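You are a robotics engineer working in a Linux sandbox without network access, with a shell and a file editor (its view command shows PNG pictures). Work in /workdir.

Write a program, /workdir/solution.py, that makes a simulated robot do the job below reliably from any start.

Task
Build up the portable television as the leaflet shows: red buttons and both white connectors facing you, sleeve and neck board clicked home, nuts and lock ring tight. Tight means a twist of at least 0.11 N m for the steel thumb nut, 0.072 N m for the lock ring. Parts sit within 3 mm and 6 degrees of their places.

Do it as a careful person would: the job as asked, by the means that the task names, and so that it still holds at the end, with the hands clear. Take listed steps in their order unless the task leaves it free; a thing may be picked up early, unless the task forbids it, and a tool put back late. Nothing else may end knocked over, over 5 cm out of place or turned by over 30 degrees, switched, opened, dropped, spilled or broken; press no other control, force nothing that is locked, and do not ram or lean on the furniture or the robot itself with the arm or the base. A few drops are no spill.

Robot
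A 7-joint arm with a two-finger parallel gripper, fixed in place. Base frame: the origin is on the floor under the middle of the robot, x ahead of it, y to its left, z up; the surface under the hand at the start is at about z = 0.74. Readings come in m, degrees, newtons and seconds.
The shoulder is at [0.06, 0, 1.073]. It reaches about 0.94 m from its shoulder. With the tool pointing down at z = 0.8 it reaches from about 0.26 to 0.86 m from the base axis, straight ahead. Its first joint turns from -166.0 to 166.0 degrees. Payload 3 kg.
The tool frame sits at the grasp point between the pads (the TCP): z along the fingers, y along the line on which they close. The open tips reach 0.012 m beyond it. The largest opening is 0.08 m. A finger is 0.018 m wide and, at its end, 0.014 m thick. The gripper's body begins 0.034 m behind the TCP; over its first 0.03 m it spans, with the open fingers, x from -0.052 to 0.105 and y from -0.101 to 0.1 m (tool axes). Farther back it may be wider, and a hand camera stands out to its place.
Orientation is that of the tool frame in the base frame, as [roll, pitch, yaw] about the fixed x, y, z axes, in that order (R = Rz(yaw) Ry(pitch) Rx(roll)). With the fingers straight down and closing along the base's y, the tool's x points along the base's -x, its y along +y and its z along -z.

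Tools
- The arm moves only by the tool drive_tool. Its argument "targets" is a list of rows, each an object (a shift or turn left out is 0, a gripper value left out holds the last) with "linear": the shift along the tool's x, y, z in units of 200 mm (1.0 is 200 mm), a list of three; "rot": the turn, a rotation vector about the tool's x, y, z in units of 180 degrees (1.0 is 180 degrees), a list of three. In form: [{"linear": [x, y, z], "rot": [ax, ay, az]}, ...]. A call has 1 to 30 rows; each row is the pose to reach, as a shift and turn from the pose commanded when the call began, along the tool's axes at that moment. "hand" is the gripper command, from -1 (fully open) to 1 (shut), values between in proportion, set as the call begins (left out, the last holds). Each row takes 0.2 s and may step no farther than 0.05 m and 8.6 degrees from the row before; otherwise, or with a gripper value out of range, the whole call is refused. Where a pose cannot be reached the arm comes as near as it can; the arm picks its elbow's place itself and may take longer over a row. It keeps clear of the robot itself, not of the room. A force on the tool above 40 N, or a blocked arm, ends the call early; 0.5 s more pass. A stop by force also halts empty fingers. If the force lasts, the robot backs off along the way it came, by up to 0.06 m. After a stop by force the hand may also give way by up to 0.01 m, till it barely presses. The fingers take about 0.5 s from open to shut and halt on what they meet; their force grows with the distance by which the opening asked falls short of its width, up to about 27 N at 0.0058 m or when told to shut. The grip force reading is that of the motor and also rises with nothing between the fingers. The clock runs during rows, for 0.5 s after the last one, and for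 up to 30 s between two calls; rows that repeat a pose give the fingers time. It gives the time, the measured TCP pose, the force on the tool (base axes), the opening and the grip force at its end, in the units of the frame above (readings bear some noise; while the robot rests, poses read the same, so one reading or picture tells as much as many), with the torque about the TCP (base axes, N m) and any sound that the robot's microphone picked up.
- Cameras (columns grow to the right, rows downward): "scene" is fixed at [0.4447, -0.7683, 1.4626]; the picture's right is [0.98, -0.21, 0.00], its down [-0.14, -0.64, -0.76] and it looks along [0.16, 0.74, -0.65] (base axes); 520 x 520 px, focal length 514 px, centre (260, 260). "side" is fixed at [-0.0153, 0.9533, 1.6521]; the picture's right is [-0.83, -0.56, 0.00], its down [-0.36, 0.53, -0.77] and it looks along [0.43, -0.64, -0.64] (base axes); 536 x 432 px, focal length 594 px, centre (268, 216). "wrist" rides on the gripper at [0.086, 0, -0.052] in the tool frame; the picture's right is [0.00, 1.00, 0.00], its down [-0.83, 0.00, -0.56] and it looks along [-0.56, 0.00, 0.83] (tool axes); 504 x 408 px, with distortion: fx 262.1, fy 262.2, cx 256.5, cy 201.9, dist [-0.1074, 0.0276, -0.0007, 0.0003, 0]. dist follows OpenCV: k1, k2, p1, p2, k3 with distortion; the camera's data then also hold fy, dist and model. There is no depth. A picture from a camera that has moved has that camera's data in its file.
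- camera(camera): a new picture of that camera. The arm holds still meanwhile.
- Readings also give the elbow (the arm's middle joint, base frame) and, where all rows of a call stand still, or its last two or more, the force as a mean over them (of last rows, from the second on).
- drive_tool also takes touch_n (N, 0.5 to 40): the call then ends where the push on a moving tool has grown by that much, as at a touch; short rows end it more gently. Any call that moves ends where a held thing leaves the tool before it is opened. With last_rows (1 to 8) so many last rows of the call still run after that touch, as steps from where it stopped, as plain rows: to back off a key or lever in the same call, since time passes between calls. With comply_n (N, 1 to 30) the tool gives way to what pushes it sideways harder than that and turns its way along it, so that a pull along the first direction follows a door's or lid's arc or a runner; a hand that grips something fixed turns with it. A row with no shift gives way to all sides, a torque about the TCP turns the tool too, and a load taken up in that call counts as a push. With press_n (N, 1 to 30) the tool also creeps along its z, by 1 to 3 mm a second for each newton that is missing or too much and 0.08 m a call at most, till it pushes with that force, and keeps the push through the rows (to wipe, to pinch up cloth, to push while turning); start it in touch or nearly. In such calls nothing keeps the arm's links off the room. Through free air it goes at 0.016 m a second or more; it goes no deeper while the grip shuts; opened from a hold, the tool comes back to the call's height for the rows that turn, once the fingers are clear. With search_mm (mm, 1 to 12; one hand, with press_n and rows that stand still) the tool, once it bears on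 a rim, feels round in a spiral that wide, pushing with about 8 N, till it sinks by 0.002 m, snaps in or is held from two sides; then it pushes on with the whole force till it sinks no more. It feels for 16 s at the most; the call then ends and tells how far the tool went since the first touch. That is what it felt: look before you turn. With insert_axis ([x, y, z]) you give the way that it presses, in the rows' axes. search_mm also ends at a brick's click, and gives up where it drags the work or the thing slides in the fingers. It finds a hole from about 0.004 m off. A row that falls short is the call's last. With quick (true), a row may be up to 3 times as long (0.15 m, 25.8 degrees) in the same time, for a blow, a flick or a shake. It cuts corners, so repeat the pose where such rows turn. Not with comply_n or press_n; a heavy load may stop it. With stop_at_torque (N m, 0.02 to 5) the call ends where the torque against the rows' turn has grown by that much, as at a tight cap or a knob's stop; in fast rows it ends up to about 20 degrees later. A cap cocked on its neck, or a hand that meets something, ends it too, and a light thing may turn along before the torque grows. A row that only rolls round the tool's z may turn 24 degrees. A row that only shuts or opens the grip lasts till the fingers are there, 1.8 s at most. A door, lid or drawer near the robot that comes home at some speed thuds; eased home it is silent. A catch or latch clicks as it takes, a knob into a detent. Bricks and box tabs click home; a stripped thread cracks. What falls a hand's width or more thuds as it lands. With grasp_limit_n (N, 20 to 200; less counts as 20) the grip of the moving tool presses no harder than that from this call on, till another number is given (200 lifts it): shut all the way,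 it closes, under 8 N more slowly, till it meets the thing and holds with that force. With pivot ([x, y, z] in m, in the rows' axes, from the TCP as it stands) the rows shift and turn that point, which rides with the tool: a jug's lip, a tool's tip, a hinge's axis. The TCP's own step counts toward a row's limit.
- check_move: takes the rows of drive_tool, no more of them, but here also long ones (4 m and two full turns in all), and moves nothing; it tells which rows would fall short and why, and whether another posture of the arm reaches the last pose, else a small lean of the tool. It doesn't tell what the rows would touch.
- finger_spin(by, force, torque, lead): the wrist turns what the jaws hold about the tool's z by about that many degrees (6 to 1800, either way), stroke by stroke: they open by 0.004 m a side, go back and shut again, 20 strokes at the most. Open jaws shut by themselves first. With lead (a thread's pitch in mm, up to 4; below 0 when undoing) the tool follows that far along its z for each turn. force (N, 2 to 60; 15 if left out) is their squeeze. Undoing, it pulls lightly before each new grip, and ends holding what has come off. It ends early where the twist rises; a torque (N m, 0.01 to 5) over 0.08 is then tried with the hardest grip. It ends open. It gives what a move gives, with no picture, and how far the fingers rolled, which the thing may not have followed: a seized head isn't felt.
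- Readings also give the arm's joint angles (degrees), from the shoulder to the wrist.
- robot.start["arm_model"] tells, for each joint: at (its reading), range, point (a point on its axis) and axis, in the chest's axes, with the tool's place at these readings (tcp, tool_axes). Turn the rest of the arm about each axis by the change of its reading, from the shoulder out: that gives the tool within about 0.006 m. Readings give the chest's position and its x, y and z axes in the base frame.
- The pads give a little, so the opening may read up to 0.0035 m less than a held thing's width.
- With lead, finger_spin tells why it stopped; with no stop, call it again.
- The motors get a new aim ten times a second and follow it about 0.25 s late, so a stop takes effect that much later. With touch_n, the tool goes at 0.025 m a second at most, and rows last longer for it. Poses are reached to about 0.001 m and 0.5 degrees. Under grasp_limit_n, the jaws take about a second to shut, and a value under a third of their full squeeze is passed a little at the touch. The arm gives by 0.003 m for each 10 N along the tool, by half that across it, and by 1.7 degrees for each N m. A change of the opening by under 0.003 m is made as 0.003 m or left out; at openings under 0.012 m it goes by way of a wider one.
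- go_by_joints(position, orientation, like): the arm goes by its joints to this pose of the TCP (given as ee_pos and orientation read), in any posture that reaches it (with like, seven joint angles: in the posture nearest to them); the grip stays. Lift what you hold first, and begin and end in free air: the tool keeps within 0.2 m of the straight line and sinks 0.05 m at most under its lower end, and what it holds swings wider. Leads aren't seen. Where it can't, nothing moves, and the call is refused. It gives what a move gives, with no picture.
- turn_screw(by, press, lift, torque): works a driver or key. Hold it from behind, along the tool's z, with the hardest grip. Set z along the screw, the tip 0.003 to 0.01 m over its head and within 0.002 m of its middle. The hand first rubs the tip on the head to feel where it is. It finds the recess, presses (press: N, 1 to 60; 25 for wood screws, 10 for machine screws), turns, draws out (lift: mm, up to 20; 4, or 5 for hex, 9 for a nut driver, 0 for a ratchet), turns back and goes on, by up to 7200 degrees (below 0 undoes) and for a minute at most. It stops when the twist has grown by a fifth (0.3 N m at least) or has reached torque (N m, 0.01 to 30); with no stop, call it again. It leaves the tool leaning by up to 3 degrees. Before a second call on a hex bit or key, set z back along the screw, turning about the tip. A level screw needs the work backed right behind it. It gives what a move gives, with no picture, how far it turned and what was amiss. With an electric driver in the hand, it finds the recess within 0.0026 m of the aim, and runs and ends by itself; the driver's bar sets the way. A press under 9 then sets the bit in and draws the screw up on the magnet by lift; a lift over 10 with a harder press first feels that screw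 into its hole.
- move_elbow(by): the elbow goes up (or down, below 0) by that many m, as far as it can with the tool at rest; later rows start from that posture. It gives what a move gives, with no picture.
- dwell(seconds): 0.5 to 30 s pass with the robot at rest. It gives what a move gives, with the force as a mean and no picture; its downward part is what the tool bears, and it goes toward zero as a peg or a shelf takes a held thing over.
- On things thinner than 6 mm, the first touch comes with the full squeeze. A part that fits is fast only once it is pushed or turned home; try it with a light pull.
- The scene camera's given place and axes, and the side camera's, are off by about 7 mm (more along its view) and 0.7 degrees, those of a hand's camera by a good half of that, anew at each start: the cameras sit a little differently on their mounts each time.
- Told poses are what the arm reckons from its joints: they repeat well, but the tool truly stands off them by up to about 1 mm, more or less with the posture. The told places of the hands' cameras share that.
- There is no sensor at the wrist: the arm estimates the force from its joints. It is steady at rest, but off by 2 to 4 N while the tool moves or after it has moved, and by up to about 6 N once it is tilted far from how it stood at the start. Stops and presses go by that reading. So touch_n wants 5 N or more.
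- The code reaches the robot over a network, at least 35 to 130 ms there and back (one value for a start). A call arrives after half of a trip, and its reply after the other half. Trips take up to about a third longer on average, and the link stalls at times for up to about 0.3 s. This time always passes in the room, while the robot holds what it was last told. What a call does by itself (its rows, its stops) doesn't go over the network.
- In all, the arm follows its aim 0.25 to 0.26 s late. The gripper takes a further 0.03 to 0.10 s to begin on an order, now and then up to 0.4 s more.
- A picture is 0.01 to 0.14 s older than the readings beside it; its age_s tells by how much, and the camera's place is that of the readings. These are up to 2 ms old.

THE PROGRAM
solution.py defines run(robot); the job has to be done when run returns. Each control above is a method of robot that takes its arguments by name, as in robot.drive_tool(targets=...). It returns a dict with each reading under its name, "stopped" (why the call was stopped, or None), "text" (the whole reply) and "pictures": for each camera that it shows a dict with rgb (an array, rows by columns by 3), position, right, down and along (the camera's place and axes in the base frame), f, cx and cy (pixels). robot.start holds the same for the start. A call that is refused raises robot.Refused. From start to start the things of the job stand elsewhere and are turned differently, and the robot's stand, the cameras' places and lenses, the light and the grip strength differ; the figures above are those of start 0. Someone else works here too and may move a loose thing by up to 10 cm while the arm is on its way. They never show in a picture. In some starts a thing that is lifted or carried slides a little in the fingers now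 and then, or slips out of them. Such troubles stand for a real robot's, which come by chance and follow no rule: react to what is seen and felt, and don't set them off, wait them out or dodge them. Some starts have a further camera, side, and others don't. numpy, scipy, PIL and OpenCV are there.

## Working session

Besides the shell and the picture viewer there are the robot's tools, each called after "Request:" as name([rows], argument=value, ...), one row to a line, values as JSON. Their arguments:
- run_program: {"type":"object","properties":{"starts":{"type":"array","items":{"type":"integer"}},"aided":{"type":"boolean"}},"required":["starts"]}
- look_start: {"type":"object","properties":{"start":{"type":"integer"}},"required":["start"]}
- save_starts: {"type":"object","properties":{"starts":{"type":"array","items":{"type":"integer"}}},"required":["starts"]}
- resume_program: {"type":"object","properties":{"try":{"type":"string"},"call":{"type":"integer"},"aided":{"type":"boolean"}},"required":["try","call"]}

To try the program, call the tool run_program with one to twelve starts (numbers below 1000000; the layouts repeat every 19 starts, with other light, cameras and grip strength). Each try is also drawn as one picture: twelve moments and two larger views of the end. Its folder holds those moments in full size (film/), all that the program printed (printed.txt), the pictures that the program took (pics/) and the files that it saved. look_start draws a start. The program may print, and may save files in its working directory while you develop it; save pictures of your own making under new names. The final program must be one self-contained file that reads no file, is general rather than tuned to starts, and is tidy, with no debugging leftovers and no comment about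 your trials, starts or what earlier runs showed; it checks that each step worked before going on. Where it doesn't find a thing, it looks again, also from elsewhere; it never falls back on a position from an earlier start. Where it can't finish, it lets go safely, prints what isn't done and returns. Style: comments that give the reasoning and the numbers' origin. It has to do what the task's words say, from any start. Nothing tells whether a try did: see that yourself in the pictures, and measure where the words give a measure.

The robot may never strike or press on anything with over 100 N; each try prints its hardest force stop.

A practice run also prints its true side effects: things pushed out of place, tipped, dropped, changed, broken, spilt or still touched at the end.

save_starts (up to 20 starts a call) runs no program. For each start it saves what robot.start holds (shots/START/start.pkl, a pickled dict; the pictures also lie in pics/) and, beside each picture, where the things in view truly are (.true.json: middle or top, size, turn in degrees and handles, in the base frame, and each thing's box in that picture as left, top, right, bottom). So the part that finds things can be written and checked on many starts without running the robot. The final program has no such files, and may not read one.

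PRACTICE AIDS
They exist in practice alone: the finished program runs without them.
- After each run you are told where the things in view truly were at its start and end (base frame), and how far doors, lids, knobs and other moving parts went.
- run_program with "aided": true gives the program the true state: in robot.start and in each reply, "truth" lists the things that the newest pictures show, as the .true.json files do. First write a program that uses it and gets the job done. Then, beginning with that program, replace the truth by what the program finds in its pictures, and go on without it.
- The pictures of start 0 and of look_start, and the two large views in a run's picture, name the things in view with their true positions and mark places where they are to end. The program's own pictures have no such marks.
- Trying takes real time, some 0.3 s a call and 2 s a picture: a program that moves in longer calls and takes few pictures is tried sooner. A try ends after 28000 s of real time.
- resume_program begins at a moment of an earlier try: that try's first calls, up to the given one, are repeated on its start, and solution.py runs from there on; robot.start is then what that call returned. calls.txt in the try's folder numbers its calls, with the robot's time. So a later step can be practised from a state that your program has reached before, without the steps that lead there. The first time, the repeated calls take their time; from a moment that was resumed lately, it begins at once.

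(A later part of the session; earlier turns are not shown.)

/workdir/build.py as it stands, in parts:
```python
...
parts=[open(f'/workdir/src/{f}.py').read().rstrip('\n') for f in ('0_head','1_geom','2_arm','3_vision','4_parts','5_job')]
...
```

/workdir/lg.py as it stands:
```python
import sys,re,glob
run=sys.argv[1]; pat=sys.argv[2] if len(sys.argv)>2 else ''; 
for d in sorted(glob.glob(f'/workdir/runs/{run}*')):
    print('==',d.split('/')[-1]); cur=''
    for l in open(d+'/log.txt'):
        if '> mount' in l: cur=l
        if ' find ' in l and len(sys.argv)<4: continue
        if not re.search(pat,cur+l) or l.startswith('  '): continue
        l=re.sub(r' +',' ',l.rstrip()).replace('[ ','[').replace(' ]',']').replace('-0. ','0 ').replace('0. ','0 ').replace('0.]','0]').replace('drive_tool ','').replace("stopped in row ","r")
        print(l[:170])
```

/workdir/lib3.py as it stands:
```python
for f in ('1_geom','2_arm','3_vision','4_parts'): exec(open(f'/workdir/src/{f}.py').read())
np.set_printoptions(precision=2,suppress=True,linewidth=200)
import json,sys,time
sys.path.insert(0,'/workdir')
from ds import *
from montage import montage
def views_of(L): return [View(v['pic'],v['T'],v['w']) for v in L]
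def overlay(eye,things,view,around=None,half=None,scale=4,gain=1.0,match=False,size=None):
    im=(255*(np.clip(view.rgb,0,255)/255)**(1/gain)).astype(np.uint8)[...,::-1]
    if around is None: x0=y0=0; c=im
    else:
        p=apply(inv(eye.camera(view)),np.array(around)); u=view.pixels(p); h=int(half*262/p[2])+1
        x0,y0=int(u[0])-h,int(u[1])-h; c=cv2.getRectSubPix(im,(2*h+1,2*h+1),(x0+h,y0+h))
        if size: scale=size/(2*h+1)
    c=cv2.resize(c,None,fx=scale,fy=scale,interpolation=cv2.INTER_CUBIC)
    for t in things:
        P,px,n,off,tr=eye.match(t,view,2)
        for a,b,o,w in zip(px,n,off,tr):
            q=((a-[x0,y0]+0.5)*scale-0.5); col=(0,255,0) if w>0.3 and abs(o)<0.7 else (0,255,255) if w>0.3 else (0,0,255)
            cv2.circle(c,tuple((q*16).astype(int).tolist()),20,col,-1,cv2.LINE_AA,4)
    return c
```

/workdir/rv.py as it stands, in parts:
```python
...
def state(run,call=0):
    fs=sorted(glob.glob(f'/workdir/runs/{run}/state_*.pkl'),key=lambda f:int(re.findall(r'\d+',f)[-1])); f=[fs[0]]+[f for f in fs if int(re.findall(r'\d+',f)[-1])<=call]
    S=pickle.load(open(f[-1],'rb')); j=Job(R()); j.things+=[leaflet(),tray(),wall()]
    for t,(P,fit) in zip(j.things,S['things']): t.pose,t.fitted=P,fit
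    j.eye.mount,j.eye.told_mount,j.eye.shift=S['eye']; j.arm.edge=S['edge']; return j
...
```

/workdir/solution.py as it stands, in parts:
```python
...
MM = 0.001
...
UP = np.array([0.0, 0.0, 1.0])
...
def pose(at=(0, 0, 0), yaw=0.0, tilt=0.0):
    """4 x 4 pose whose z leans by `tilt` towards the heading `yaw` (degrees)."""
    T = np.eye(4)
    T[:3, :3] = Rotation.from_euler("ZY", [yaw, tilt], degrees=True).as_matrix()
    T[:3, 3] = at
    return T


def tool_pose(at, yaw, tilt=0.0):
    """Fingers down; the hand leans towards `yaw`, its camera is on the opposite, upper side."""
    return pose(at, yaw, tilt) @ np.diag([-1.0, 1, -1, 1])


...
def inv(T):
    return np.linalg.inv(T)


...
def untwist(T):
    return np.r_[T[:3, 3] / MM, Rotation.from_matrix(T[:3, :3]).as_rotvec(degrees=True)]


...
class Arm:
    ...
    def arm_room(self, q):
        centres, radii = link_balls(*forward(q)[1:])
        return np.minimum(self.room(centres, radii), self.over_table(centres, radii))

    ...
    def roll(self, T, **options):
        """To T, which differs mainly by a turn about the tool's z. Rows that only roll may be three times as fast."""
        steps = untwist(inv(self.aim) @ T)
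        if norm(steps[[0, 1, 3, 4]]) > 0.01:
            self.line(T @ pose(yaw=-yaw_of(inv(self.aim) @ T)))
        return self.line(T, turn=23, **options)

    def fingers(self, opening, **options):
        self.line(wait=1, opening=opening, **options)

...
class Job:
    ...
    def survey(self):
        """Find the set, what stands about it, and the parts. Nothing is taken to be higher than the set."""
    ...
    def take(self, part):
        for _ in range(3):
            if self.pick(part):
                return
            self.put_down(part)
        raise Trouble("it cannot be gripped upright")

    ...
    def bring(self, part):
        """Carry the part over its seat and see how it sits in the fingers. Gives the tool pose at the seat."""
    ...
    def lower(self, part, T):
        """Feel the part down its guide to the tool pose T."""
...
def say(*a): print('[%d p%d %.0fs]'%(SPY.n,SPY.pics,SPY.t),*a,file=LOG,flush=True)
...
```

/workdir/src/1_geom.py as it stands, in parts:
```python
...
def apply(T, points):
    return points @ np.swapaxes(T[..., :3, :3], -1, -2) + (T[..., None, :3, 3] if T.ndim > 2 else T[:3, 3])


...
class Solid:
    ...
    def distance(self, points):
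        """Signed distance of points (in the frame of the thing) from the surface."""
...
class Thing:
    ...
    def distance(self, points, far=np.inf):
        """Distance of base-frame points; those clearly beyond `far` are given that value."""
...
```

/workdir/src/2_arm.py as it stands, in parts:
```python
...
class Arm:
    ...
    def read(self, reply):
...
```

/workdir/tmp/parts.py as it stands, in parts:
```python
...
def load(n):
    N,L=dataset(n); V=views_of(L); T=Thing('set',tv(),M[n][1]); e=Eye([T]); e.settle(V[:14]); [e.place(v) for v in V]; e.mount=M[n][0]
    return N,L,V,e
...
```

```bash
cd /workdir && cat src/5_job.py src/dev.py
```

```text
# ---------------------------------------------------------------- the job

# Camera places (x, y) and hand headings, 0.4 m over the table: a round about the middle of the arm's
# reach, so that what the tube hides in one picture shows in others.
ROUND = [(0.46, 0.28, 80), (0.42, 0.03, 90), (0.42, -0.27, 90), (0.42, -0.55, 70), (0.52, -0.36, 0),
         (0.72, -0.42, 90), (0.70, -0.10, -80), (0.70, 0.18, -80), (0.62, 0.45, -60), (0.52, 0.22, 0)]
BENCH, BENCH_HALF = pose((0.6, -0.03, TABLE)), (0.38, 0.58)
SQUARE = range(-30, 31, 3)              # headings at which the big things may stand
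MOUNT = (4, 4, 4, 0.5, 0.5, 0.5)        # by how much the hand camera's told place is off
BACK = pose((0, 0, -0.05))              # from a grip to the look before it
FAR, NEAR = 0.12, 0.3                   # share of its lines on edges from which a thing counts as seen

# Offsets (mm, along the tool's x and y) at which a part is tried again after it has caught on its guide.
# The guides have 0.75 to 1 mm of play, and the pads centre a part along y but not along x.
FEELING = [(0, 0), (0.8, 0), (-0.8, 0), (0, 0.8), (0, -0.8), (1.6, 0), (-1.6, 0),
           (0.9, 0.9), (-0.9, -0.9), (0.9, -0.9), (-0.9, 0.9), (2.4, 0), (-2.4, 0)]


def hand_yaw(T):
    return yaw_of(T @ tool_pose((0, 0, 0), 0))


class Job:
    def __init__(self, robot):
        self.robot, self.arm = robot, Arm(robot)
        self.set, self.pegs, self.parts = television(), peg_board(), loose_parts()
        self.things = self.arm.things
        self.things += [self.set, self.pegs, *self.parts]
        self.eye = Eye(self.things)

    # ---- looking

    def look(self):
        self.arm.read(self.robot.dwell(seconds=0.5))        # the arm still settles after a fast move
        view = View(self.robot.camera(camera="wrist")["pictures"]["wrist"], self.arm.pose, self.arm.opening)
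        if self.eye.mount is not None:
            self.eye.place(view)
        return view

    def look_round(self, shift=0):
        views = []
        for x, y, yaw in ROUND:
            self.arm.travel(tool_pose((x, y, TABLE + 0.4), yaw + shift, 10) @ pose((-0.086, 0, 0.052)))
            views.append(self.look())
        return views

    def look_round_neck(self):
        """Pictures from four sides of the neck. Errors of the camera's mount turn with the hand, the set
        does not, so both can be told apart; and the arm stands as it will when it puts parts there."""
        poses = [self.set.pose @ tool_pose((0, 0, 0.27), yaw) for yaw in (-90, 0, 90, 170)]
        self.arm.travel(*poses)
        views = []
        for T in poses:
            self.arm.roll(T)
            views.append(self.look())
        return views

    def fit_set(self, views, spans, mount=(0,) * 6):
        sure = self.eye.fit(self.set, views, (5, 5, 0, 0, 0, 1), spans, mount)
        for part in self.parts:
            if part.fitted:
                part.pose = self.set.pose @ part.seat
        return sure

    def survey(self):
        """Find the set, what stands about it, and the parts. Nothing is taken to be higher than the set."""
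        unknown = Thing("unknown", [Solid(0, 245, (400, 800, 0))], BENCH)
        self.things.append(unknown)
        views = self.look_round()
        self.things.remove(unknown)
        self.eye.settle(views)
        self.set.pose = next(self.eye.guesses(self.set, views, BENCH, BENCH_HALF, 0.006, SQUARE))
        if self.fit_set(views, (10, 7, 5, 3, 2), MOUNT) < FAR:
            raise Trouble("the set is not to be seen")
        self.things += [leaflet(), tray()]
        behind = moved(self.set.pose, (0.26, 0, 0)), (0.14, 0.5)
        for thing, area in zip((self.pegs, *self.things[-2:]), ((BENCH, BENCH_HALF), behind, (BENCH, (0.38, 0.7)))):
            thing.pose = next(g for g in self.eye.guesses(thing, views, *area, 0.004, SQUARE) if self.eye.vacant(thing, g))
            self.eye.fit(thing, views, (5, 5, 0, 0, 0, 2), (5, 3, 2))
        across = self.eye.plan(views, BENCH, (125, 100), 0.004, None)[..., 0].mean(0)
        x = BENCH[0, 3] + np.arange(-125, 126) * 0.004
        self.arm.edge = x[np.argmax(across * (x < 0.35))]
        self.things.append(wall())
        self.things[-1].pose = pose((x[np.argmax(across * (x > 0.97))], 0, TABLE))
        views += self.look_round_neck()
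        self.fit_set(views, (4, 3, 2, 1.5), MOUNT)
        self.find_parts(self.parts, views)

    def find_parts(self, parts, views):
        """Large parts first, and the white rings before the paler-edged ones, so that no part takes the
        clear lines of another for its own."""
        for part in parts:
            part.pose = None
        for part in sorted(parts, key=lambda p: max(s.radius for s in p.solids))[::-1]:
            if part.name == "button board":     # seen from above it is only a line; the look before the grip checks it
                part.pose = self.pegs.pose @ RACK
                continue
            on_peg = part.period and part.name.endswith("ring")
            if on_peg and self.eye.find(part, views, raised(self.pegs.pose, PEG_LEVEL), 0.11, tries=6) > FAR:
                continue
            if self.eye.find(part, views, BENCH, BENCH_HALF, tries=4) < FAR:
                part.pose = None

    def see(self, part):
        """A close look at where the part was last seen. Gives how far it lies from there (mm)."""
        last = part.pose
        if self.eye.track(part, self.look(), (3, 3, 0, 0, 0, 5 * bool(part.period)), [4 * heading(a) for a in range(0, 360, 60)]) < NEAR:
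            raise Trouble("it is not where it was")
        return norm(apply(part.pose, part.skin) - apply(last, part.skin)).max() / MM

    # ---- taking

    def seats(self, part, grasp, gap=2):
        """Tool poses at which the part is as low in its seat as the hand is to bring it, best first."""
        low = raised(self.set.pose @ part.seat, part.low - part.seat[2, 3])
        down = np.array([low @ pose(yaw=yaw) @ inv(grasp) for yaw in range(0, 360, part.period or 15)])
        best = 40 if part.period else 120       # a round part may have to be turned, clockwise
        for T in sorted(down[self.arm.hand_room(down, part.width + 8 * MM, self.parts) > gap * MM],
                        key=lambda T: abs(wrap(hand_yaw(T) - best))):
            if self.arm.posture(raised(T, part.entry + 0.012 - part.low), T) is not None:
                yield T

    def grips(self, part, at, shapes):
        """Of grips given as (heading, tilt, slide off the middle, cost), those that the hand can reach on
        the part if it lies at `at`, best first: the tool pose in the part's frame, and the opening.
        Leaning fingers reach lower with their corners, so their TCP keeps 17 mm over the table."""
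        grips = np.array([tool_pose(UP * max(part.grip, 0.017 * bool(tilt)) + heading(yaw) * slide, yaw, tilt)
                          for yaw, tilt, slide, _ in shapes])
        way = [at @ grips @ pose((0, 0, -back)) for back in (0, 0.025, 0.05)] + [pose(UP * 0.03) @ at @ grips]
        options = []
        for spare in (16, 8):
            opening = min(part.width + spare * MM, 0.078)
            room = np.min([self.arm.hand_room(T, opening, [part]) for T in way], axis=0) / MM
            options += [(cost + 2 * max(0, 12 - r) - spare / 2 + 0.02 * abs(hand_yaw(at @ G) - 40), G, opening)
                        for (yaw, _, _, cost), G, r in zip(shapes, grips, room) if r > 2 and (spare == 16 or yaw in part.turns)]
        for _, G, opening in sorted(options, key=lambda o: o[0]):
            if self.arm.posture(at @ G @ BACK, at @ G, raised(at @ G, 0.04)) is not None:
                yield G, opening

    def direct_grip(self, part, at):
        """An upright, square grip with which the part can go straight to its seat, or None."""
        grips = self.grips(part, at, [(yaw, 0, 0, 0) for yaw in part.turns])
        return next((g for g in grips if next(self.seats(part, inv(g[0])), None) is not None), None)

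    def any_grip(self, part):
        """A grip that will do to fetch the part out of a far or tight place: leaning, askew or off its middle."""
        skews = {(yaw + skew) % 360: abs(skew) for skew in (15, -15, 0) for yaw in part.turns}
        shapes = [(yaw, tilt, slide, abs(tilt) + skew + 20 * bool(slide)) for yaw, skew in skews.items()
                  for tilt in (0, 10, -10, 20, -20, 25, 30, 35, 40, 45) for slide in (0, part.slack)]
        for grip in self.grips(part, part.pose, shapes):
            return grip
        raise Trouble("the hand cannot get at it")

    def pick(self, part):
        """Lift the part. True if the grip suits its seat."""
        arm = self.arm
        for _ in range(3):
            direct = self.direct_grip(part, part.pose)
            G, opening = direct or self.any_grip(part)
            arm.fingers(opening)
            arm.travel(part.pose @ G @ BACK, part.pose @ G, raised(part.pose @ G, 0.04))
            if self.see(part) < 5:
                break
        T = part.pose @ G
        if not (arm.line(T @ pose((0, 0, -0.03))) and arm.line(T, touch_n=10)):
            raise Trouble("the fingers met something")
        self.grip(part)
        arm.line(raised(arm.aim, 0.01), step=0.005)
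        arm.line(raised(arm.aim, 0.03))
        return direct is not None

    def grip(self, part):
        """Shut the fingers; they draw the part to the middle between them."""
        arm = self.arm
        arm.fingers(0, grasp_limit_n=200)
        if not -3 * MM < arm.opening - part.width < 10 * MM:
            raise Trouble("the fingers did not get it")
        arm.load, arm.grasp = part, inv(arm.pose) @ part.pose
        arm.grasp[1, 3] = 0

    def release(self, spare=8):
        self.arm.load = None
        self.arm.fingers(self.arm.opening + spare * MM)

    def put_down(self, part):
        """Stand the held part on a free place before the set, turned so that it can be gripped upright."""
        arm, grasp = self.arm, self.arm.grasp
        places = np.array([(x, y, TABLE + 0.01) for x in (0.4, 0.43, 0.46) for y in np.arange(-0.4, 0.41, 0.04)])
        room = np.min([t.distance(places, 0.2) for t in self.things if t.pose is not None and t is not part], axis=0)
        for place in places[np.argsort(norm(places - (0.44, part.pose[1, 3], TABLE)) * 0.1 - np.minimum(room, 0.11))[:8]]:
            hands = [pose(place - UP * 0.01, yaw) @ inv(grasp) for yaw in range(0, 360, 15)]
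            # So near the robot, fingers that point away from it would fold the wrist through its straight line.
            for T in sorted(hands, key=lambda T: 500 * T[0, 2] + abs(wrap(hand_yaw(T) - 40))):
                at = T @ grasp
                if (arm.hand_room(np.array([T, T @ BACK]), part.width + 0.016).min() > 3 * MM
                        and arm.posture(raised(T, 0.04), T, T @ BACK) is not None and self.direct_grip(part, at)):
                    arm.travel(raised(T, 0.04), T, T @ BACK)
                    arm.line(raised(T, 0.008))
                    arm.line(raised(T, -1 * MM), step=0.002, touch_n=6)
                    self.release(12)
                    part.pose = at
                    arm.line(arm.aim @ BACK)
                    return
        raise Trouble("there is no free place to put it down")

    def take(self, part):
        for _ in range(3):
            if self.pick(part):
                return
            self.put_down(part)
        raise Trouble("it cannot be gripped upright")

    # ---- putting

    def bring(self, part):
        """Carry the part over its seat and see how it sits in the fingers. Gives the tool pose at the seat."""
        arm = self.arm
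        T = next(self.seats(part, arm.grasp, gap=0), None)
        if T is None:
            raise Trouble("it cannot reach its seat in this grip")
        seated = T @ arm.grasp
        arm.travel(raised(T, part.entry + 0.012 - part.low), T)
        view = self.look()
        self.eye.track(part, view, (1.5, 0.3, 0, 0, 0, 3 * bool(part.period)), [(-3, 0, 0), (3, 0, 0)], arm.pose)
        arm.grasp = inv(view.hand.pose) @ part.pose
        return seated @ inv(arm.grasp)

    def lower(self, part, T):
        """Feel the part down its guide to the tool pose T."""
        arm = self.arm
        above = part.entry - part.low
        for x, y in FEELING:
            tried = T @ pose((x * MM, y * MM, 0))
            arm.line(raised(tried, above + 3 * MM))
            arm.line(tried, step=0.002, touch_n=6)
            above = arm.pose[2, 3] - T[2, 3]
            if above < 2.5 * MM:
                return
            arm.line(raised(arm.aim, arm.pose[2, 3] - arm.aim[2, 3] + 3 * MM))
        raise Trouble("it does not go down to its seat")

    def click(self):
        """Push until the part snaps in. The arm gives by 0.5 mm a newton here, and the catches take 18 N."""
        arm = self.arm
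        for _ in range(10):
            if "snap" in arm.text:
                return
            if arm.force[2] > 30:
                break
            arm.line(raised(arm.aim, -0.002))
        raise Trouble("it did not click")

    def screw(self, part, pitch, turn, torque):
        """Turn the held part clockwise by about `turn`, stroke by stroke, then on until it takes `torque`."""
        arm = self.arm
        opening = part.width + 8 * MM
        seat = self.set.pose @ part.seat
        now = hand_yaw(inv(seat) @ arm.aim)
        yaws = now + np.arange(-130, 131, 2)
        tight = arm.hand_room(np.array([seat @ tool_pose(UP * part.grip, y) for y in yaws]), opening, self.parts) < 4 * MM
        tight |= np.abs(arm.q[0, 6] + now - yaws - LIMITS[6].mean()) > np.ptp(LIMITS[6]) / 2 - 20
        first = min([now + 110, *yaws[tight & (yaws > now)] - 2])
        last = max([first - 160, *yaws[tight & (yaws < now)] + 2])

        def hand(yaw, left):
            return self.set.pose @ part.seat @ tool_pose(UP * (part.grip + pitch * left / 360), yaw)

        stroke = now - last
        arm.load = None
        while True:
            turn -= stroke
            arm.roll(hand(last, turn))
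            arm.fingers(opening)
            stroke = min(first - last, turn)
            if stroke < 10:
                break
            arm.roll(hand(last + stroke, turn))
            arm.fingers(0, grasp_limit_n=20)
        for _ in range(12):
            arm.roll(hand(first, 0))
            arm.read(self.robot.finger_spin(by=float(first - last - 30), force=10, torque=torque))
            arm.aim = arm.pose
            if "rose to the torque" in arm.text:
                return
        raise Trouble("it does not get tight")

    def check(self, part):
        """Draw back and see that the part is in its seat."""
        arm = self.arm
        arm.line(raised(arm.aim, 0.05))
        part.pose = seat = self.set.pose @ part.seat
        sure = self.eye.fit(part, [self.look()], (1, 1, 2, 2, 2, 4 * bool(part.period)), (4, 3, 2, 1.5))
        off = untwist(inv(seat) @ part.pose)
        part.pose, part.fitted = seat, True

    def mount(self, part):
        if part.name == "degaussing loop":
            return self.lay_loop(part)
        self.take(part)
        self.lower(part, self.bring(part))
        if part.name == "thumb nut":
            self.screw(part, 0.8 * MM, 2120, 0.2)
        elif part.name == "lock ring":
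            self.screw(part, 1.5 * MM, 960, 0.15)
        else:
            if part.name in ("sleeve", "neck board"):
                self.click()
            self.release()
        self.check(part)

    # ---- the loop

    def lay_loop(self, loop):
        arm = self.arm
        end = pose((arm.edge - 0.04, 0.41, TABLE), 165) @ pose((-0.09, 0, 0))
        start = min((loop.pose @ pose(yaw=yaw) for yaw in (-90, 90)), key=lambda F: F[0, 0])
        G = tool_pose((0.09, 0, loop.grip), -90)
        arm.fingers(0.025)
        arm.travel(raised(start @ G, 0.06), start @ G)
        self.see(loop)
        start = min((loop.pose @ pose(yaw=yaw) for yaw in (-90, 90)), key=lambda F: F[0, 0])
        mid = pose((0.38, 0.36, TABLE), yaw_of(start))
        way = [raised(F @ G, 0.01) for F in (start, mid, end)]
        arm.travel(raised(start @ G, 0.03), start @ G, *way)
        arm.line(raised(start @ G, 0.005))
        arm.line(start @ G, step=0.003)
        arm.fingers(0, grasp_limit_n=200)
        arm.line(*way, step=0.03)
        arm.line(raised(arm.aim, -0.009))
        arm.fingers(0.024)
        loop.pose = end @ pose(yaw=90)
        arm.line(raised(arm.aim, 0.06))
        self.see(loop)
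        end = loop.pose @ pose(yaw=-90)
        T = end @ pose((0.09, 0, 0.004), 0, 40) @ tool_pose((0, 0, 0), -90)
        arc = [end @ pose((-0.09, 0, 0.004), 0, -t) @ pose((0.09, 0, -0.004)) @ inv(end) @ T for t in (20, 40)]
        before = T @ pose((0, 0, -0.03))
        arm.travel(end @ tool_pose((0.09, 0, 0.04), -90), before, T, *arc)
        arm.line(before, T)
        arm.fingers(0)
        arm.load, arm.grasp = loop, inv(arm.pose) @ loop.pose
        arm.line(*arc, raised(arc[-1], 0.1))
        path = [self.set.pose @ twist([0, y, z, -lean, 0, 0]) @ tool_pose((0, 0, 0), 0) for y, z, lean in
                [(-110, 430, 0), (-110, 256, 0), (0, 256, 10), (38, 256, 25), (44, 210, 36), (50, 165, 38),
                 (68, 133, 38), (82, 100, 38), (87, 78, 38)]]
        arm.travel(*path)
        arm.line(*path[1:], step=0.03)
        self.release(15)
        arm.line(arm.aim @ BACK)
        self.check(loop)

    def build(self):
        self.survey()
        for part in self.parts:
            self.mount(part)


def run(robot):
    Job(robot).build()
# ---------------------------------------------------------------- development only
import pickle, time, traceback, os
np.set_printoptions(precision=1, suppress=True, linewidth=200)
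NAMES={'oval speaker':'speaker','deflection yoke':'yoke','magnet sleeve':'sleeve','yoke clamp':'clamp','steel thumb nut':'thumb nut','purity ring':'brown ring','four-pole ring':'blue ring','six-pole ring':'white ring'}
LOG=open('log.txt','w')
class Spy:
    def __init__(s,robot): s.r=robot; s.start=robot.start; s.Refused=robot.Refused; s.n=0; s.t=0; s.pics=0; s.truth=[]
    def __getattr__(s,name):
        def call(**k):
            r=getattr(s.r,name)(**k); s.n+=1; s.t=r.get('time',s.t)
            if name=='camera': s.pics+=1; s.truth=r.get('truth') or []
            odd=[l[:150].replace('the force on the tool changed by as much as was asked','touch').split('; the commanded')[0].split('(the read')[0] for l in r['text'].split('\n') if l.startswith(('heard','stopped')) or 'left the tool' in l or 'short' in l]
            if odd and name!='camera': say('     *',name,odd,np.array(r['ee_pos'])*1000,np.array(r['wrist_force']))
            return r
        return call
SPY=None
def say(*a): print('[%d p%d %.0fs]'%(SPY.n,SPY.pics,SPY.t),*a,file=LOG,flush=True)
def true_of(job,part,frame=None):
    L=[t for t in SPY.truth if NAMES.get(t['name'],t['name'])==part.name]
    if not L or part.pose is None: return ''
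    t=min(L,key=lambda t:norm(np.array(t['centre'])-part.pose[:3,3]))
    P=pose((*t['centre'][:2],t['foot_top_z'][0]),t['yaw'])@pose((-0.004*('clamp' in t['name']),0.0037*('button' in t['name']),0),90)
    d=untwist(inv(frame if frame is not None else part.pose)@P)
    return 'true %s yaw %.0f tilt %s'%(d[:3],wrap(d[5],part.period) if part.period else 0,[v for k,v in t.items() if 'tilt' in k or 'lean' in k])
def run(robot):
    global SPY
    SPY=Spy(robot); job=Job(SPY); views=[]
    look0=job.look
    def look():
        views[:]=[look0()]; return views[0]
    job.look=look
    fit0,find0=job.eye.fit,job.eye.find; deep=[0]
    def find(thing,V,*a,**k):
        deep[0]+=1; last=thing.pose
        try: s=find0(thing,V,*a,**k)
        finally: deep[0]-=1
        say('  find',thing.name,len(V),'%.2f'%s,None if thing.pose is None else untwist(thing.pose if last is None else inv(last)@thing.pose)[[0,1,2,5]],true_of(job,thing) if len(V)<3 else ''); return s
    def fit(thing,V,*a,**k):
        last=thing.pose; s=fit0(thing,V,*a,**k)
        if not deep[0]:
            about=k.get('about'); about=last if about is None else about
            say('  fit',thing.name,len(V),'%.2f'%s,untwist(inv(about)@thing.pose@inv(last)@about),true_of(job,thing,last) if isinstance(thing,Part) else '')
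        return s
    track0=job.eye.track
    def track(thing,V,lee,shifts,about=None):
        deep[0]+=1; last=thing.pose
        try: s=track0(thing,V,lee,shifts,about)
        finally: deep[0]-=1
        about=last if about is None else about
        say('  track',thing.name,'%.2f'%s,untwist(inv(about)@thing.pose@inv(last)@about),true_of(job,thing)); return s
    job.eye.find,job.eye.fit,job.eye.track=find,fit,track
    def wrap_method(name):
        f=getattr(job,name)
        def g(*a,**k):
            if name in ('mount','put_down','screw','recover','survey'): say(' >',name,*[x.name for x in a if isinstance(x,Thing)])
            try: return f(*a,**k)
            except Trouble as e:
                say(' !!',name,e); raise
            finally:
                if name in('grip','lower','click'): say('  <',name,'w %.1f'%(job.arm.opening/MM),'F',job.arm.force,'yaw %.0f tilt %.0f'%(hand_yaw(job.arm.pose),tilt_of(job.arm.pose@tool_pose((0,0,0),0))),'' if not job.arm.load else 'foot %s'%untwist(inv(job.set.pose)@job.arm.load.pose)[:3])
                if name in('mount','survey'): save()
        setattr(job,name,g)
    def save():
        S=dict(things=[(t.pose,getattr(t,'fitted',0)) for t in job.things],eye=(job.eye.mount,job.eye.told_mount,job.eye.shift),edge=job.arm.edge,aim=job.arm.aim)
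        pickle.dump(S,open('state_%d.pkl'%SPY.n,'wb'))
    for name in 'survey mount pick grip put_down bring lower click screw check recover'.split():
        if hasattr(job,name): wrap_method(name)
    if CONFIG.get('state'):
        def restore():
            S=pickle.load(open(CONFIG['state'],'rb')); job.things+=[leaflet(),tray(),wall()]
            for t,(P,f) in zip(job.things,S['things']): t.pose,t.fitted=P,f
            job.eye.mount,job.eye.told_mount,job.eye.shift=S['eye']; job.arm.edge,job.arm.aim=S['edge'],S['aim']
        job.survey=restore
    mount0=job.mount
    def mount(part):
        k=job.parts.index(part)
        if part.fitted or k not in CONFIG.get('only',range(99)): return
        try: mount0(part)
        except Trouble as e:
            if not CONFIG.get('go_on'): raise
            print('FAILED',part.name,e); job.arm.load=None; job.arm.fingers(min(job.arm.opening+0.01,0.08)); job.arm.line(raised(job.arm.aim,0.06))
    job.mount=mount
    if CONFIG.get('exp'): exec(open(CONFIG['exp']).read(),globals())
    try: (globals().get('main') or (lambda j: j.build()))(job)
    except Exception: traceback.print_exc(file=LOG); LOG.flush(); print(traceback.format_exc()[-120:])
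    print('end %.0f s, %d pictures'%(SPY.t,SPY.pics))
```

```bash
cd /workdir && ls runs/037_start954 runs/037_start954/film && sed -n '135,150p;215,222p' runs/037_start954/calls.txt | cut -c1-220 && tail -5 runs/037_start954/printed.txt | cut -c1-600; cat rv.py
```

```text
runs/037_start954:
calls.txt
film
film.png
log.txt
pics
printed.txt
solution.py

runs/037_start954/film:
00_0s.png
01_19s.png
02_45s.png
03_97s.png
04_116s.png
05_137s.png
06_165s.png
07_196s.png
08_229s.png
09_286s.png
10_335s.png
11_384s.png
135 200.1 s drive_tool
136 201.0 s drive_tool
137 202.4 s drive_tool
138 203.4 s drive_tool
139 204.9 s drive_tool
140 206.0 s dwell
141 206.1 s camera
142 207.4 s drive_tool
143 208.8 s drive_tool
144 209.9 s drive_tool
145 211.5 s drive_tool
146 212.7 s drive_tool
147 214.1 s drive_tool
148 215.5 s drive_tool
149 216.9 s drive_tool
150 218.1 s drive_tool
215 304.1 s drive_tool
216 305.5 s drive_tool
217 307.0 s drive_tool
218 308.1 s dwell
219 308.2 s camera
220 309.5 s drive_tool
221 310.4 s drive_tool
222 311.6 s drive_tool
stops so far: 1, the hardest at 40 N
fingers rolled: 0.0
strokes: 0
stopped: the jaws are shut, and hold nothing 109.8998254668533
end 384 s, 9 pictures
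"""look at a run's pictures offline"""
exec(open('/workdir/lib3.py').read()); exec(open('/workdir/src/5_job.py').read())
import pickle,glob,re
class R:
    start={'orientation':[180,0,180],'ee_pos':[0.4,0,1.1],'joint angles':[0]*7,'opening':0.08,'wrist_force':[0,0,0],'torque':[0,0,0]}
def state(run,call=0):
    fs=sorted(glob.glob(f'/workdir/runs/{run}/state_*.pkl'),key=lambda f:int(re.findall(r'\d+',f)[-1])); f=[fs[0]]+[f for f in fs if int(re.findall(r'\d+',f)[-1])<=call]
    S=pickle.load(open(f[-1],'rb')); j=Job(R()); j.things+=[leaflet(),tray(),wall()]
    for t,(P,fit) in zip(j.things,S['things']): t.pose,t.fitted=P,fit
    j.eye.mount,j.eye.told_mount,j.eye.shift=S['eye']; j.arm.edge=S['edge']; return j
def pic(run,k,j,w=0.05):
    fs=[f for f in sorted(glob.glob(f'/workdir/runs/{run}/pics/*wrist.png')) if not f.split('/')[-1].startswith('000')]; f=fs[k-1]
    c=json.load(open(f[:-4]+'.json')); c['rgb']=cv2.imread(f)[...,::-1].copy(); v=View(c,np.eye(4),w); j.eye.place(v); return v
```

View /workdir/runs/037_start954/film.png

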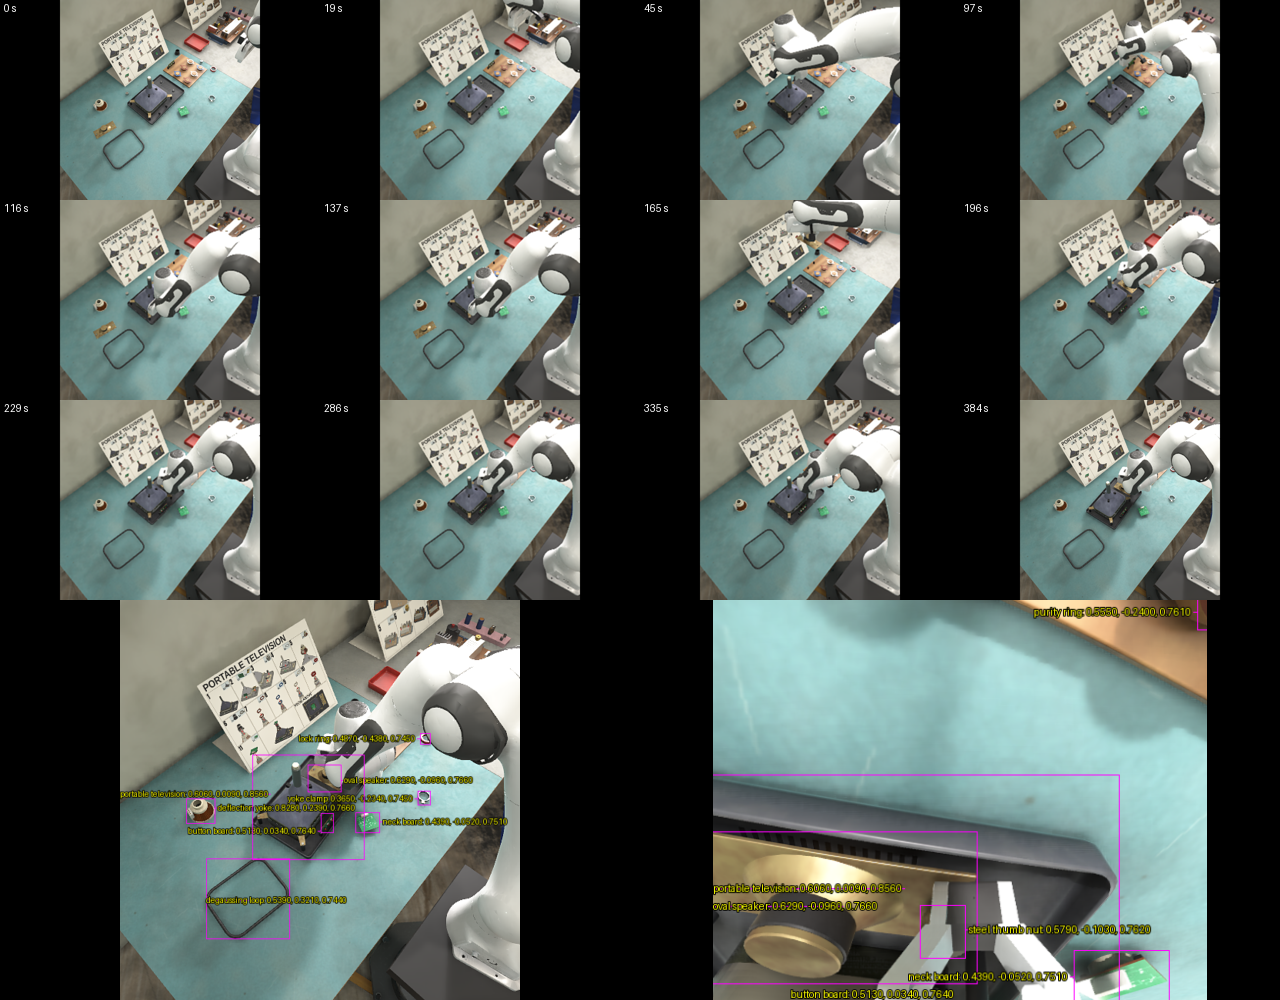

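```bash
cd /workdir && cat > tmp/e1.py <<'E'
def main(j):
    j.survey(); part=j.parts[2]; arm=j.arm
    j.take(part); j.lower(part,j.bring(part)); opening=part.width+8*MM
    def hand(yaw,left): return j.set.pose@part.seat@tool_pose(UP*(part.grip+0.0008*max(left,0)/360),yaw)
    turn=2190; arm.load=None
    for k in range(19):
        turn-=90; arm.roll(hand(30,turn)); say(turn,'w %.1f'%(arm.opening/MM),arm.force,untwist(inv(arm.aim)@arm.pose)[[0,1]],arm.q[0],arm.arm_room(arm.q)/MM); arm.fingers(opening)
        arm.roll(hand(120,turn)); 
        if k>9: say('     back',arm.force,untwist(inv(arm.aim)@arm.pose)[[0,1]],arm.q[0],arm.arm_room(arm.q)/MM)
        arm.fingers(0,grasp_limit_n=20)
E
grep -o "state='[^']*'" runs/037_start954/solution.py; grep -n "^CONFIG" runs/037_start954/solution.py; cat build.py; cp runs/037_start954/solution.py solution.py
```

```text
state='/workdir/runs/036_start954/state_118.pkl'
1168:CONFIG=dict(state='/workdir/runs/036_start954/state_118.pkl',exp='/workdir/tmp/e1.py')
import sys
parts=[open(f'/workdir/src/{f}.py').read().rstrip('\n') for f in ('0_head','1_geom','2_arm','3_vision','4_parts','5_job')]
s=parts[0]+'\n'+'\n\n\n'.join(parts[1:])+'\n'
if len(sys.argv)>1: s+='\n\nCONFIG=dict(%s)\n'%sys.argv[1]+open('/workdir/src/dev.py').read()
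open('/workdir/solution.py','w').write(s)
```

Request:
resume_program(try="036_start954", call=118, aided=true)

```text
start 954: the program ran to its end; ended at 301 s after 94 calls; force stops 0; side effects: pt nut0 is still touched; picture: runs/038_start954/film.png
truly, at the start (base frame, m): oval speaker middle [0.694, 0.32, 0.754], turned 165.0 degrees; button board middle [0.711, -0.27, 0.768], turned -90.0 degrees; degaussing loop middle [0.539, 0.321, 0.744], turned 82.0 degrees; deflection yoke middle [0.828, 0.239, 0.766], turned 165.0 degrees; yoke clamp middle [0.365, -0.234, 0.745], turned 118.0 degrees; purity ring middle [0.635, -0.31, 0.761], turned -90.0 degrees; purity ring middle [0.555, -0.24, 0.761], turned -90.0 degrees; four-pole ring middle [0.555, -0.38, 0.761], turned -90.0 degrees; four-pole ring middle [0.634, -0.24, 0.761], turned -93.0 degrees; six-pole ring middle [0.554, -0.31, 0.761], turned -92.0 degrees; six-pole ring middle [0.635, -0.38, 0.761], turned -90.0 degrees; steel thumb nut middle [0.773, 0.079, 0.748], turned -135.0 degrees; steel thumb nut middle [0.585, -0.44, 0.748], turned -151.0 degrees; magnet sleeve middle [0.764, -0.398, 0.755], turned -84.0 degrees; lock ring middle [0.487, -0.438, 0.745], turned -4.0 degrees; neck board middle [0.439, -0.052, 0.751], turned 61.0 degrees
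truly, at the end (base frame, m): oval speaker middle [0.626, -0.123, 0.766], turned 90.0 degrees; button board middle [0.529, 0.021, 0.764], turned -90.0 degrees; degaussing loop middle [0.539, 0.321, 0.744], turned 82.0 degrees; deflection yoke middle [0.828, 0.239, 0.766], turned 165.0 degrees; yoke clamp middle [0.365, -0.234, 0.745], turned 118.0 degrees; purity ring middle [0.635, -0.31, 0.761], turned -90.0 degrees; purity ring middle [0.555, -0.24, 0.761], turned -90.0 degrees; four-pole ring middle [0.555, -0.38, 0.761], turned -90.0 degrees; four-pole ring middle [0.634, -0.24, 0.761], turned -93.0 degrees; six-pole ring middle [0.554, -0.31, 0.761], turned -92.0 degrees; six-pole ring middle [0.635, -0.38, 0.761], turned -90.0 degrees; steel thumb nut middle [0.575, -0.124, 0.763], turned 99.0 degrees; lock ring middle [0.487, -0.438, 0.745], turned -4.0 degrees; neck board middle [0.439, -0.052, 0.751], turned 61.0 degrees; portable television middle [0.617, -0.016, 0.856], turned -90.0 degrees; television leaflet middle [0.917, -0.162, 0.873], turned -91.0 degrees
end 301 s, 2 pictures
```

```bash
cd /workdir && python3 lg.py 038 | cut -c1-150
```

```text
== 038_start954
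[5 p1 183s] track thumb nut 0.74 [0.4 -0.2 0 0 0 0] true [-0.2 0.4 0] yaw 0 tilt [0]
[8 p1 187s] < grip w 16.6 F [-0.5 1.4 1.] yaw -30 tilt 0 foot [148.3 58.7 0]
[15 p2 198s] track thumb nut 0.42 [-1.4 0 0 0 0 0] true [-1.5 0.6 -0] yaw 0 tilt [0]
[17 p2 200s] * ['r3: touch'] [575.3 -125.7 775.4] [-0.4 2.3 1.2]
[17 p2 200s] < lower w 16.6 F [-0.4 2.3 1.2] yaw 120 tilt 0 foot [-50.2 -144.5 18.2]
[19 p2 202s] 2100 w 16.6 [1.5 1. 0.6] [0.1 -0.3] [5. 30.4 -16.2 129. 21.5 22.9 -58.9] [27.8]
[23 p2 208s] 2010 w 17.5 [2.5 0.9 0.7] [-0.6 -0.3] [3.9 30.2 -15.2 129. 19.7 22.9 -57.5] [29.5]
[27 p2 213s] 1920 w 16.8 [2.4 1.3 0.3] [-0.3 -0.2] [5.1 30.4 -16.3 129. 21.1 22.9 -58.3] [28.1]
[31 p2 218s] 1830 w 17.5 [-0.6 -1.6 1.] [0.3 -0.2] [5.3 30.5 -16.6 128.8 21.4 23.5 -58.7] [27.3]
[35 p2 223s] 1740 w 16.8 [1.3 1. 0.2] [0.2 -0.2] [4.9 30.5 -16.2 128.9 21.4 23.1 -58.6] [27.7]
[39 p2 228s] 1650 w 17.5 [2.3 2.5 -0.6] [0.2 -0.3] [4.9 30.5 -16.1 129. 21.6 22.9 -58.8] [27.7]
[43 p2 233s] 1560 w 16.8 [0 2.9 -0.9] [-0.5 -0.3] [5.5 30.7 -16.6 128.7 21.6 23.3 -58.7] [26.1]
[47 p2 239s] 1470 w 17.3 [3.1 0.3 0.5] [-0.5 -0.4] [5.5 30.6 -16.6 128.9 22. 22.7 -58.9] [26.6]
[51 p2 244s] 1380 w 16.8 [0 1.6 0.4] [-0.4 -0.2] [5.5 30.6 -16.6 128.9 22. 22.9 -59.2] [26.6]
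[55 p2 249s] 1290 w 17.3 [1.1 0.3 0.5] [-0.6 -0.1] [5.4 30.7 -16.5 128.8 21.7 23.1 -58.9] [26.4]
[59 p2 254s] 1200 w 16.8 [1.4 2.7 -0.9] [-0.4 -0.2] [5. 30.7 -16.2 128.7 21.8 23.2 -59.2] [26.3]
[61 p2 257s] back [2.1 0.7 -0.4] [-0.7 -0.5] [-14.4 29.1 0.7 129.7 -0.8 21.2 -133.] [50]
[63 p2 260s] 1110 w 17.3 [3.7 1.9 -1.7] [-0.7 -0.2] [5.1 30.7 -16.2 128.9 21.9 22.8 -59.2] [26.7]
[65 p2 262s] back [1.5 0.2 -0.5] [-0.3 -0.1] [-14.4 29.1 0.6 129.6 -0.7 21.3 -133.7] [50]
[67 p2 265s] 1020 w 16.8 [1.2 2. 1.3] [-0.4 0.1] [4.9 30.7 -16.1 128.7 21.9 23. -59.3] [26.2]
[69 p2 267s] back [2.3 1.1 -0.5] [0.4 -0.5] [-14.2 29.4 0.5 129.3 -0.9 21.6 -133.6] [50]
[71 p2 270s] 930 w 17.5 [0.9 -0.3 -1.] [-0.3 0.2] [5.5 30.9 -16.6 128.8 22.3 23. -59.5] [25.9]
[73 p2 272s] back [1.3 0.6 -0.9] [-0.2 0] [-14.2 29.2 0.5 129.7 -1. 21.1 -133.4] [50]
[75 p2 275s] 840 w 16.8 [1.4 -0.3 1.8] [-0.2 0.3] [5. 30.8 -16.1 128.9 21.8 22.7 -59.1] [26.8]
[77 p2 278s] back [0.2 0.4 -0.3] [-0.2 -0.2] [-13.9 29.4 0.2 129.5 -0.9 21.3 -133.4] [50]
[79 p2 281s] 750 w 17.3 [1.5 2. 0.8] [0.2 0.5] [5.2 30.8 -16.3 128.8 22.4 22.9 -59.7] [25.9]
[81 p2 283s] back [0.4 2.6 3.1] [-0.2 -0.2] [-14.1 29.3 0.4 129.6 -0.8 21. -133.3] [50]
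[83 p2 286s] 660 w 16.8 [-1.6 1.9 1.8] [0.4 0.9] [5.5 30.9 -16.5 128.9 22.4 22.8 -59.2] [26.]
[85 p2 289s] back [1.1 0.9 3.7] [-0.3 -0.2] [-14.3 29.3 0.6 129.7 -0.6 20.7 -133.7] [50]
[87 p2 292s] 570 w 17.3 [-0.9 2.6 -0.3] [0.1 0.6] [5.6 30.9 -16.6 128.8 22.4 23. -59.2] [25.6]
[89 p2 294s] back [-0.8 0.3 2.7] [-0.6 -0.7] [-14.1 29.4 0.4 129.5 -0.4 21.3 -134.] [50]
[91 p2 297s] 480 w 16.8 [-0.2 2.7 0.5] [0.1 0.9] [5.7 30.9 -16.7 128.8 22.5 23. -59.1] [25.5]
[93 p2 299s] back [0.6 1.5 1.6] [-0.6 -0.4] [-13.6 29.3 0 129.7 -0.7 20.8 -133.3] [50]
```

```bash
cd /workdir && cat > tmp/t1.py <<'E'
exec(open('/workdir/rv.py').read())
j=state('036_start954',300)
sp=j.parts[1]; sp.pose=j.set.pose@sp.seat
for k in (2,3):
  part=j.parts[k]
  for grip in (19,17,21):
    T=np.array([j.set.pose@part.seat@tool_pose(UP*grip*MM,y) for y in range(20,170,10)])
    # exact finger corners
    c=np.array([(x,s*(12.5+y),z) for s in (-1,1) for x in (-9,0,9) for y,z in ((14,12),(14,0),(14,-8))])*MM
    print(k,grip,np.round(sp.distance(apply(T,c)).min(-1)/MM,1))
E
python3 tmp/t1.py; python3 lg.py 036_start952 'fit|mount|lower|!!' | cut -c1-130 | tail -48
```

```text
2 19 [ 6.8  6.8  4.8  2.5  0.7 -0.   0.4  0.8  0.4 -0.   0.7  2.5  4.8  6.8  6.8]
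2 17 [ 4.8  4.8  3.3  0.9 -0.9 -1.7 -1.2 -0.8 -1.2 -1.7 -0.9  0.9  3.3  4.8  4.8]
2 21 [8.8 8.8 6.3 4.  2.4 1.6 2.1 2.5 2.1 1.6 2.4 4.  6.3 8.8 8.8]
3 19 [ 6.8  6.8  4.8  2.5  0.7 -0.   0.4  0.8  0.4 -0.   0.7  2.5  4.8  6.8  6.8]
3 17 [ 4.8  4.8  3.3  0.9 -0.9 -1.7 -1.2 -0.8 -1.2 -1.7 -0.9  0.9  3.3  4.8  4.8]
3 21 [8.8 8.8 6.3 4.  2.4 1.6 2.1 2.5 2.1 1.6 2.4 4.  6.3 8.8 8.8]
[514 p48 850s] > bring white ring
[518 p49 854s] fit white ring 1 0.49 [0 0 0 0 0 -0.9] true [-0.3 -1.3 0.2] yaw -0 tilt [0]
[518 p49 854s] > lower white ring
[520 p49 860s] < lower w 39.2 F [0.4 -0.5 1.1] yaw 29 tilt 0 foot [0.5 0.2 192.2]
[521 p49 861s] > check white ring
[524 p50 863s] fit white ring 1 0.53 [-0.1 -0.3 0.1 0.8 -0.6 -1.] true [-0.4 -0.9 -0.5] yaw -0 tilt [0]
[524 p50 863s] > mount white ring
[524 p50 863s] > pick white ring
[531 p51 872s] > grip white ring
[532 p51 874s] < grip w 39.2 F [-0.6 -0.1 -0.2] yaw 30 tilt 0 foot [-69.7 -329.8 20]
[534 p51 875s] > bring white ring
[538 p52 879s] fit white ring 1 0.36 [0.2 0 0 0 0 2.1] true [-0.9 -1.4 0.3] yaw 12 tilt [0]
[538 p52 879s] > lower white ring
[540 p52 885s] < lower w 38.0 F [-0.6 -0.2 3.5] yaw 32 tilt 0 foot [0.4 -0.1 194.3]
[541 p52 886s] > check white ring
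[544 p53 888s] fit white ring 1 0.48 [0.2 -0.2 0 -0.3 0.2 1.4] true [-0.4 -0.9 -0.5] yaw 9 tilt [0]
[544 p53 888s] > mount lock ring
[544 p53 888s] > pick lock ring
[551 p54 898s] > grip lock ring
[552 p54 899s] < grip w 38.0 F [1.5 -0.6 -1.4] yaw 90 tilt 10 foot [48.8 -459. 0]
[554 p54 901s] > put_down lock ring
[558 p54 908s] * ["r5: the force on the tool changed by as much as was asked; the commanded pose now lies on the row's line, as fa
[560 p54 910s] > pick lock ring
[566 p55 916s] > grip lock ring
[567 p55 917s] < grip w 39.2 F [0.5 0.5 -0.9] yaw 45 tilt 0 foot [-225.3 -320.3 0]
[569 p55 919s] > bring lock ring
[573 p56 923s] fit lock ring 1 0.34 [-0.4 0 0 0 0 0] true [0.4 -1.8 0.5] yaw 0 tilt [0]
[573 p56 923s] > lower lock ring
[575 p56 928s] * ["r19: the force on the tool changed by as much as was asked; the commanded pose now lies on the row's line, as f
[575 p56 928s] < lower w 39.2 F [-2.8 1.4 0.7] yaw 120 tilt 0 foot [-0.7 0.9 198.9]
[575 p56 928s] > screw lock ring
[603 p56 983s] * finger_spin ['stopped: the twist at the wrist rose to the torque asked for'] [625.2 -78.9 950.2] [0.1 0.7 -1.]
[603 p56 983s] > check lock ring
[606 p57 985s] fit lock ring 1 0.65 [-0.2 0.1 0 -0.5 -0.3 0] true [-0.4 -0.9 -0.4] yaw 0 tilt [0]
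[606 p57 985s] > mount neck board
[606 p57 985s] > pick neck board
[613 p58 996s] > grip neck board
[614 p58 997s] < grip w 50.8 F [-0.1 -0.1 -0.5] yaw -47 tilt 0 foot [191. 56.4 0]
[616 p58 999s] > bring neck board
[620 p59 1008s] fit neck board 1 0.58 [0.7 0 0 0 0 -0.1] true [0.5 -0.9 -0.3] yaw -0 tilt [0]
[620 p59 1008s] > lower neck board
[622 p59 1011s] * ["r7: the force on the tool changed by as much as was asked; the commanded pose now lies on the row's line, as f
[622 p59 1011s] < lower w 50.8 F [0.7 -1.8 0.4] yaw 180 tilt 0 foot [0.4 -0.2 223.4]
[622 p59 1011s] > click
[627 p59 1014s] * ['heard: snap'] [624.9 -79.1 976.9] [-6. 0 17.7]
[627 p59 1014s] < click w 50.8 F [-6. 0 17.7] yaw 180 tilt 0 foot [0 0 222.4]
[628 p59 1016s] > check neck board
[631 p60 1018s] fit neck board 1 0.67 [0.4 -0.1 0.3 0 0.2 0.1] true [-0.4 -0.9 0] yaw -0 tilt [0]
```

```bash
cd /workdir && ls shots | tr '\n' ' ' && cat > tmp/t2.py <<'E'
import json,glob,numpy as np,cv2
img=np.full((4*330,5*250,3),255,np.uint8)
seen=set()
for d in sorted(glob.glob('shots/*'),key=lambda s:int(s.split('/')[1])):
    n=int(d.split('/')[1]); k=n%19
    if k in seen: continue
    seen.add(k); L={}
    for f in glob.glob(d+'/pics/*.true.json'):
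        J=json.load(open(f)); J=J if isinstance(J,list) else J.get('things',J)
        for t in J: L[(t['name'],tuple(np.round(t.get('centre') or t.get('middle'),2)))]=t
    ox,oy=(k%5)*250,(k//5)*330
    P=lambda x,y:(int(ox+(x-0.1)*250),int(oy+165-y*250))
    cv2.rectangle(img,P(0.22,0.65),P(1.05,-0.65),(200,200,200),1); cv2.putText(img,str(k),P(0.1,0.55),0,0.6,(0,0,255),2)
    for (name,c),t in L.items():
        if 'loop' in name:
            b=cv2.boxPoints(((0,0),(0.19,0.156),t['yaw']))+c[:2]; cv2.polylines(img,[np.array([P(*p) for p in b])],True,(0,0,0),2); print(k,c[:2],round(t['yaw']),end='; ')
        else:
            r={'oval speaker':.045,'deflection yoke':.036,'neck board':.03}.get(name,.015); cv2.circle(img,P(*c[:2]),int(r*250),(200,80,0),-1)
cv2.imwrite('tmp/lay.png',img)
E
python3 tmp/t2.py
```

```text
0 1 10 11 118 12 13 14 15 16 17 18 2 23 3 4 42 5 6 61 7 8 80 9 99 0 (np.float64(0.55), np.float64(0.37)) 49; 1 (np.float64(0.7), np.float64(0.38)) 26; 2 (np.float64(0.53), np.float64(0.21)) -56; 3 (np.float64(0.55), np.float64(0.38)) -13; 4 (np.float64(0.54), np.float64(0.32)) 82; 5 (np.float64(0.48), np.float64(0.33)) 97; 6 (np.float64(0.53), np.float64(0.17)) -95; 7 (np.float64(0.55), np.float64(0.35)) 70; 8 (np.float64(0.53), np.float64(0.29)) 34; 9 (np.float64(0.58), np.float64(0.16)) 79; 10 (np.float64(0.49), np.float64(0.2)) 48; 11 (np.float64(0.54), np.float64(0.2)) 99; 12 (np.float64(0.55), np.float64(0.28)) 69; 13 (np.float64(0.52), np.float64(0.31)) 104; 14 (np.float64(0.52), np.float64(0.36)) 99; 15 (np.float64(0.44), np.float64(0.16)) -166; 16 (np.float64(0.42), np.float64(0.27)) 102; 17 (np.float64(0.47), np.float64(0.28)) -51; 18 (np.float64(0.51), np.float64(0.35)) 73; 
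```

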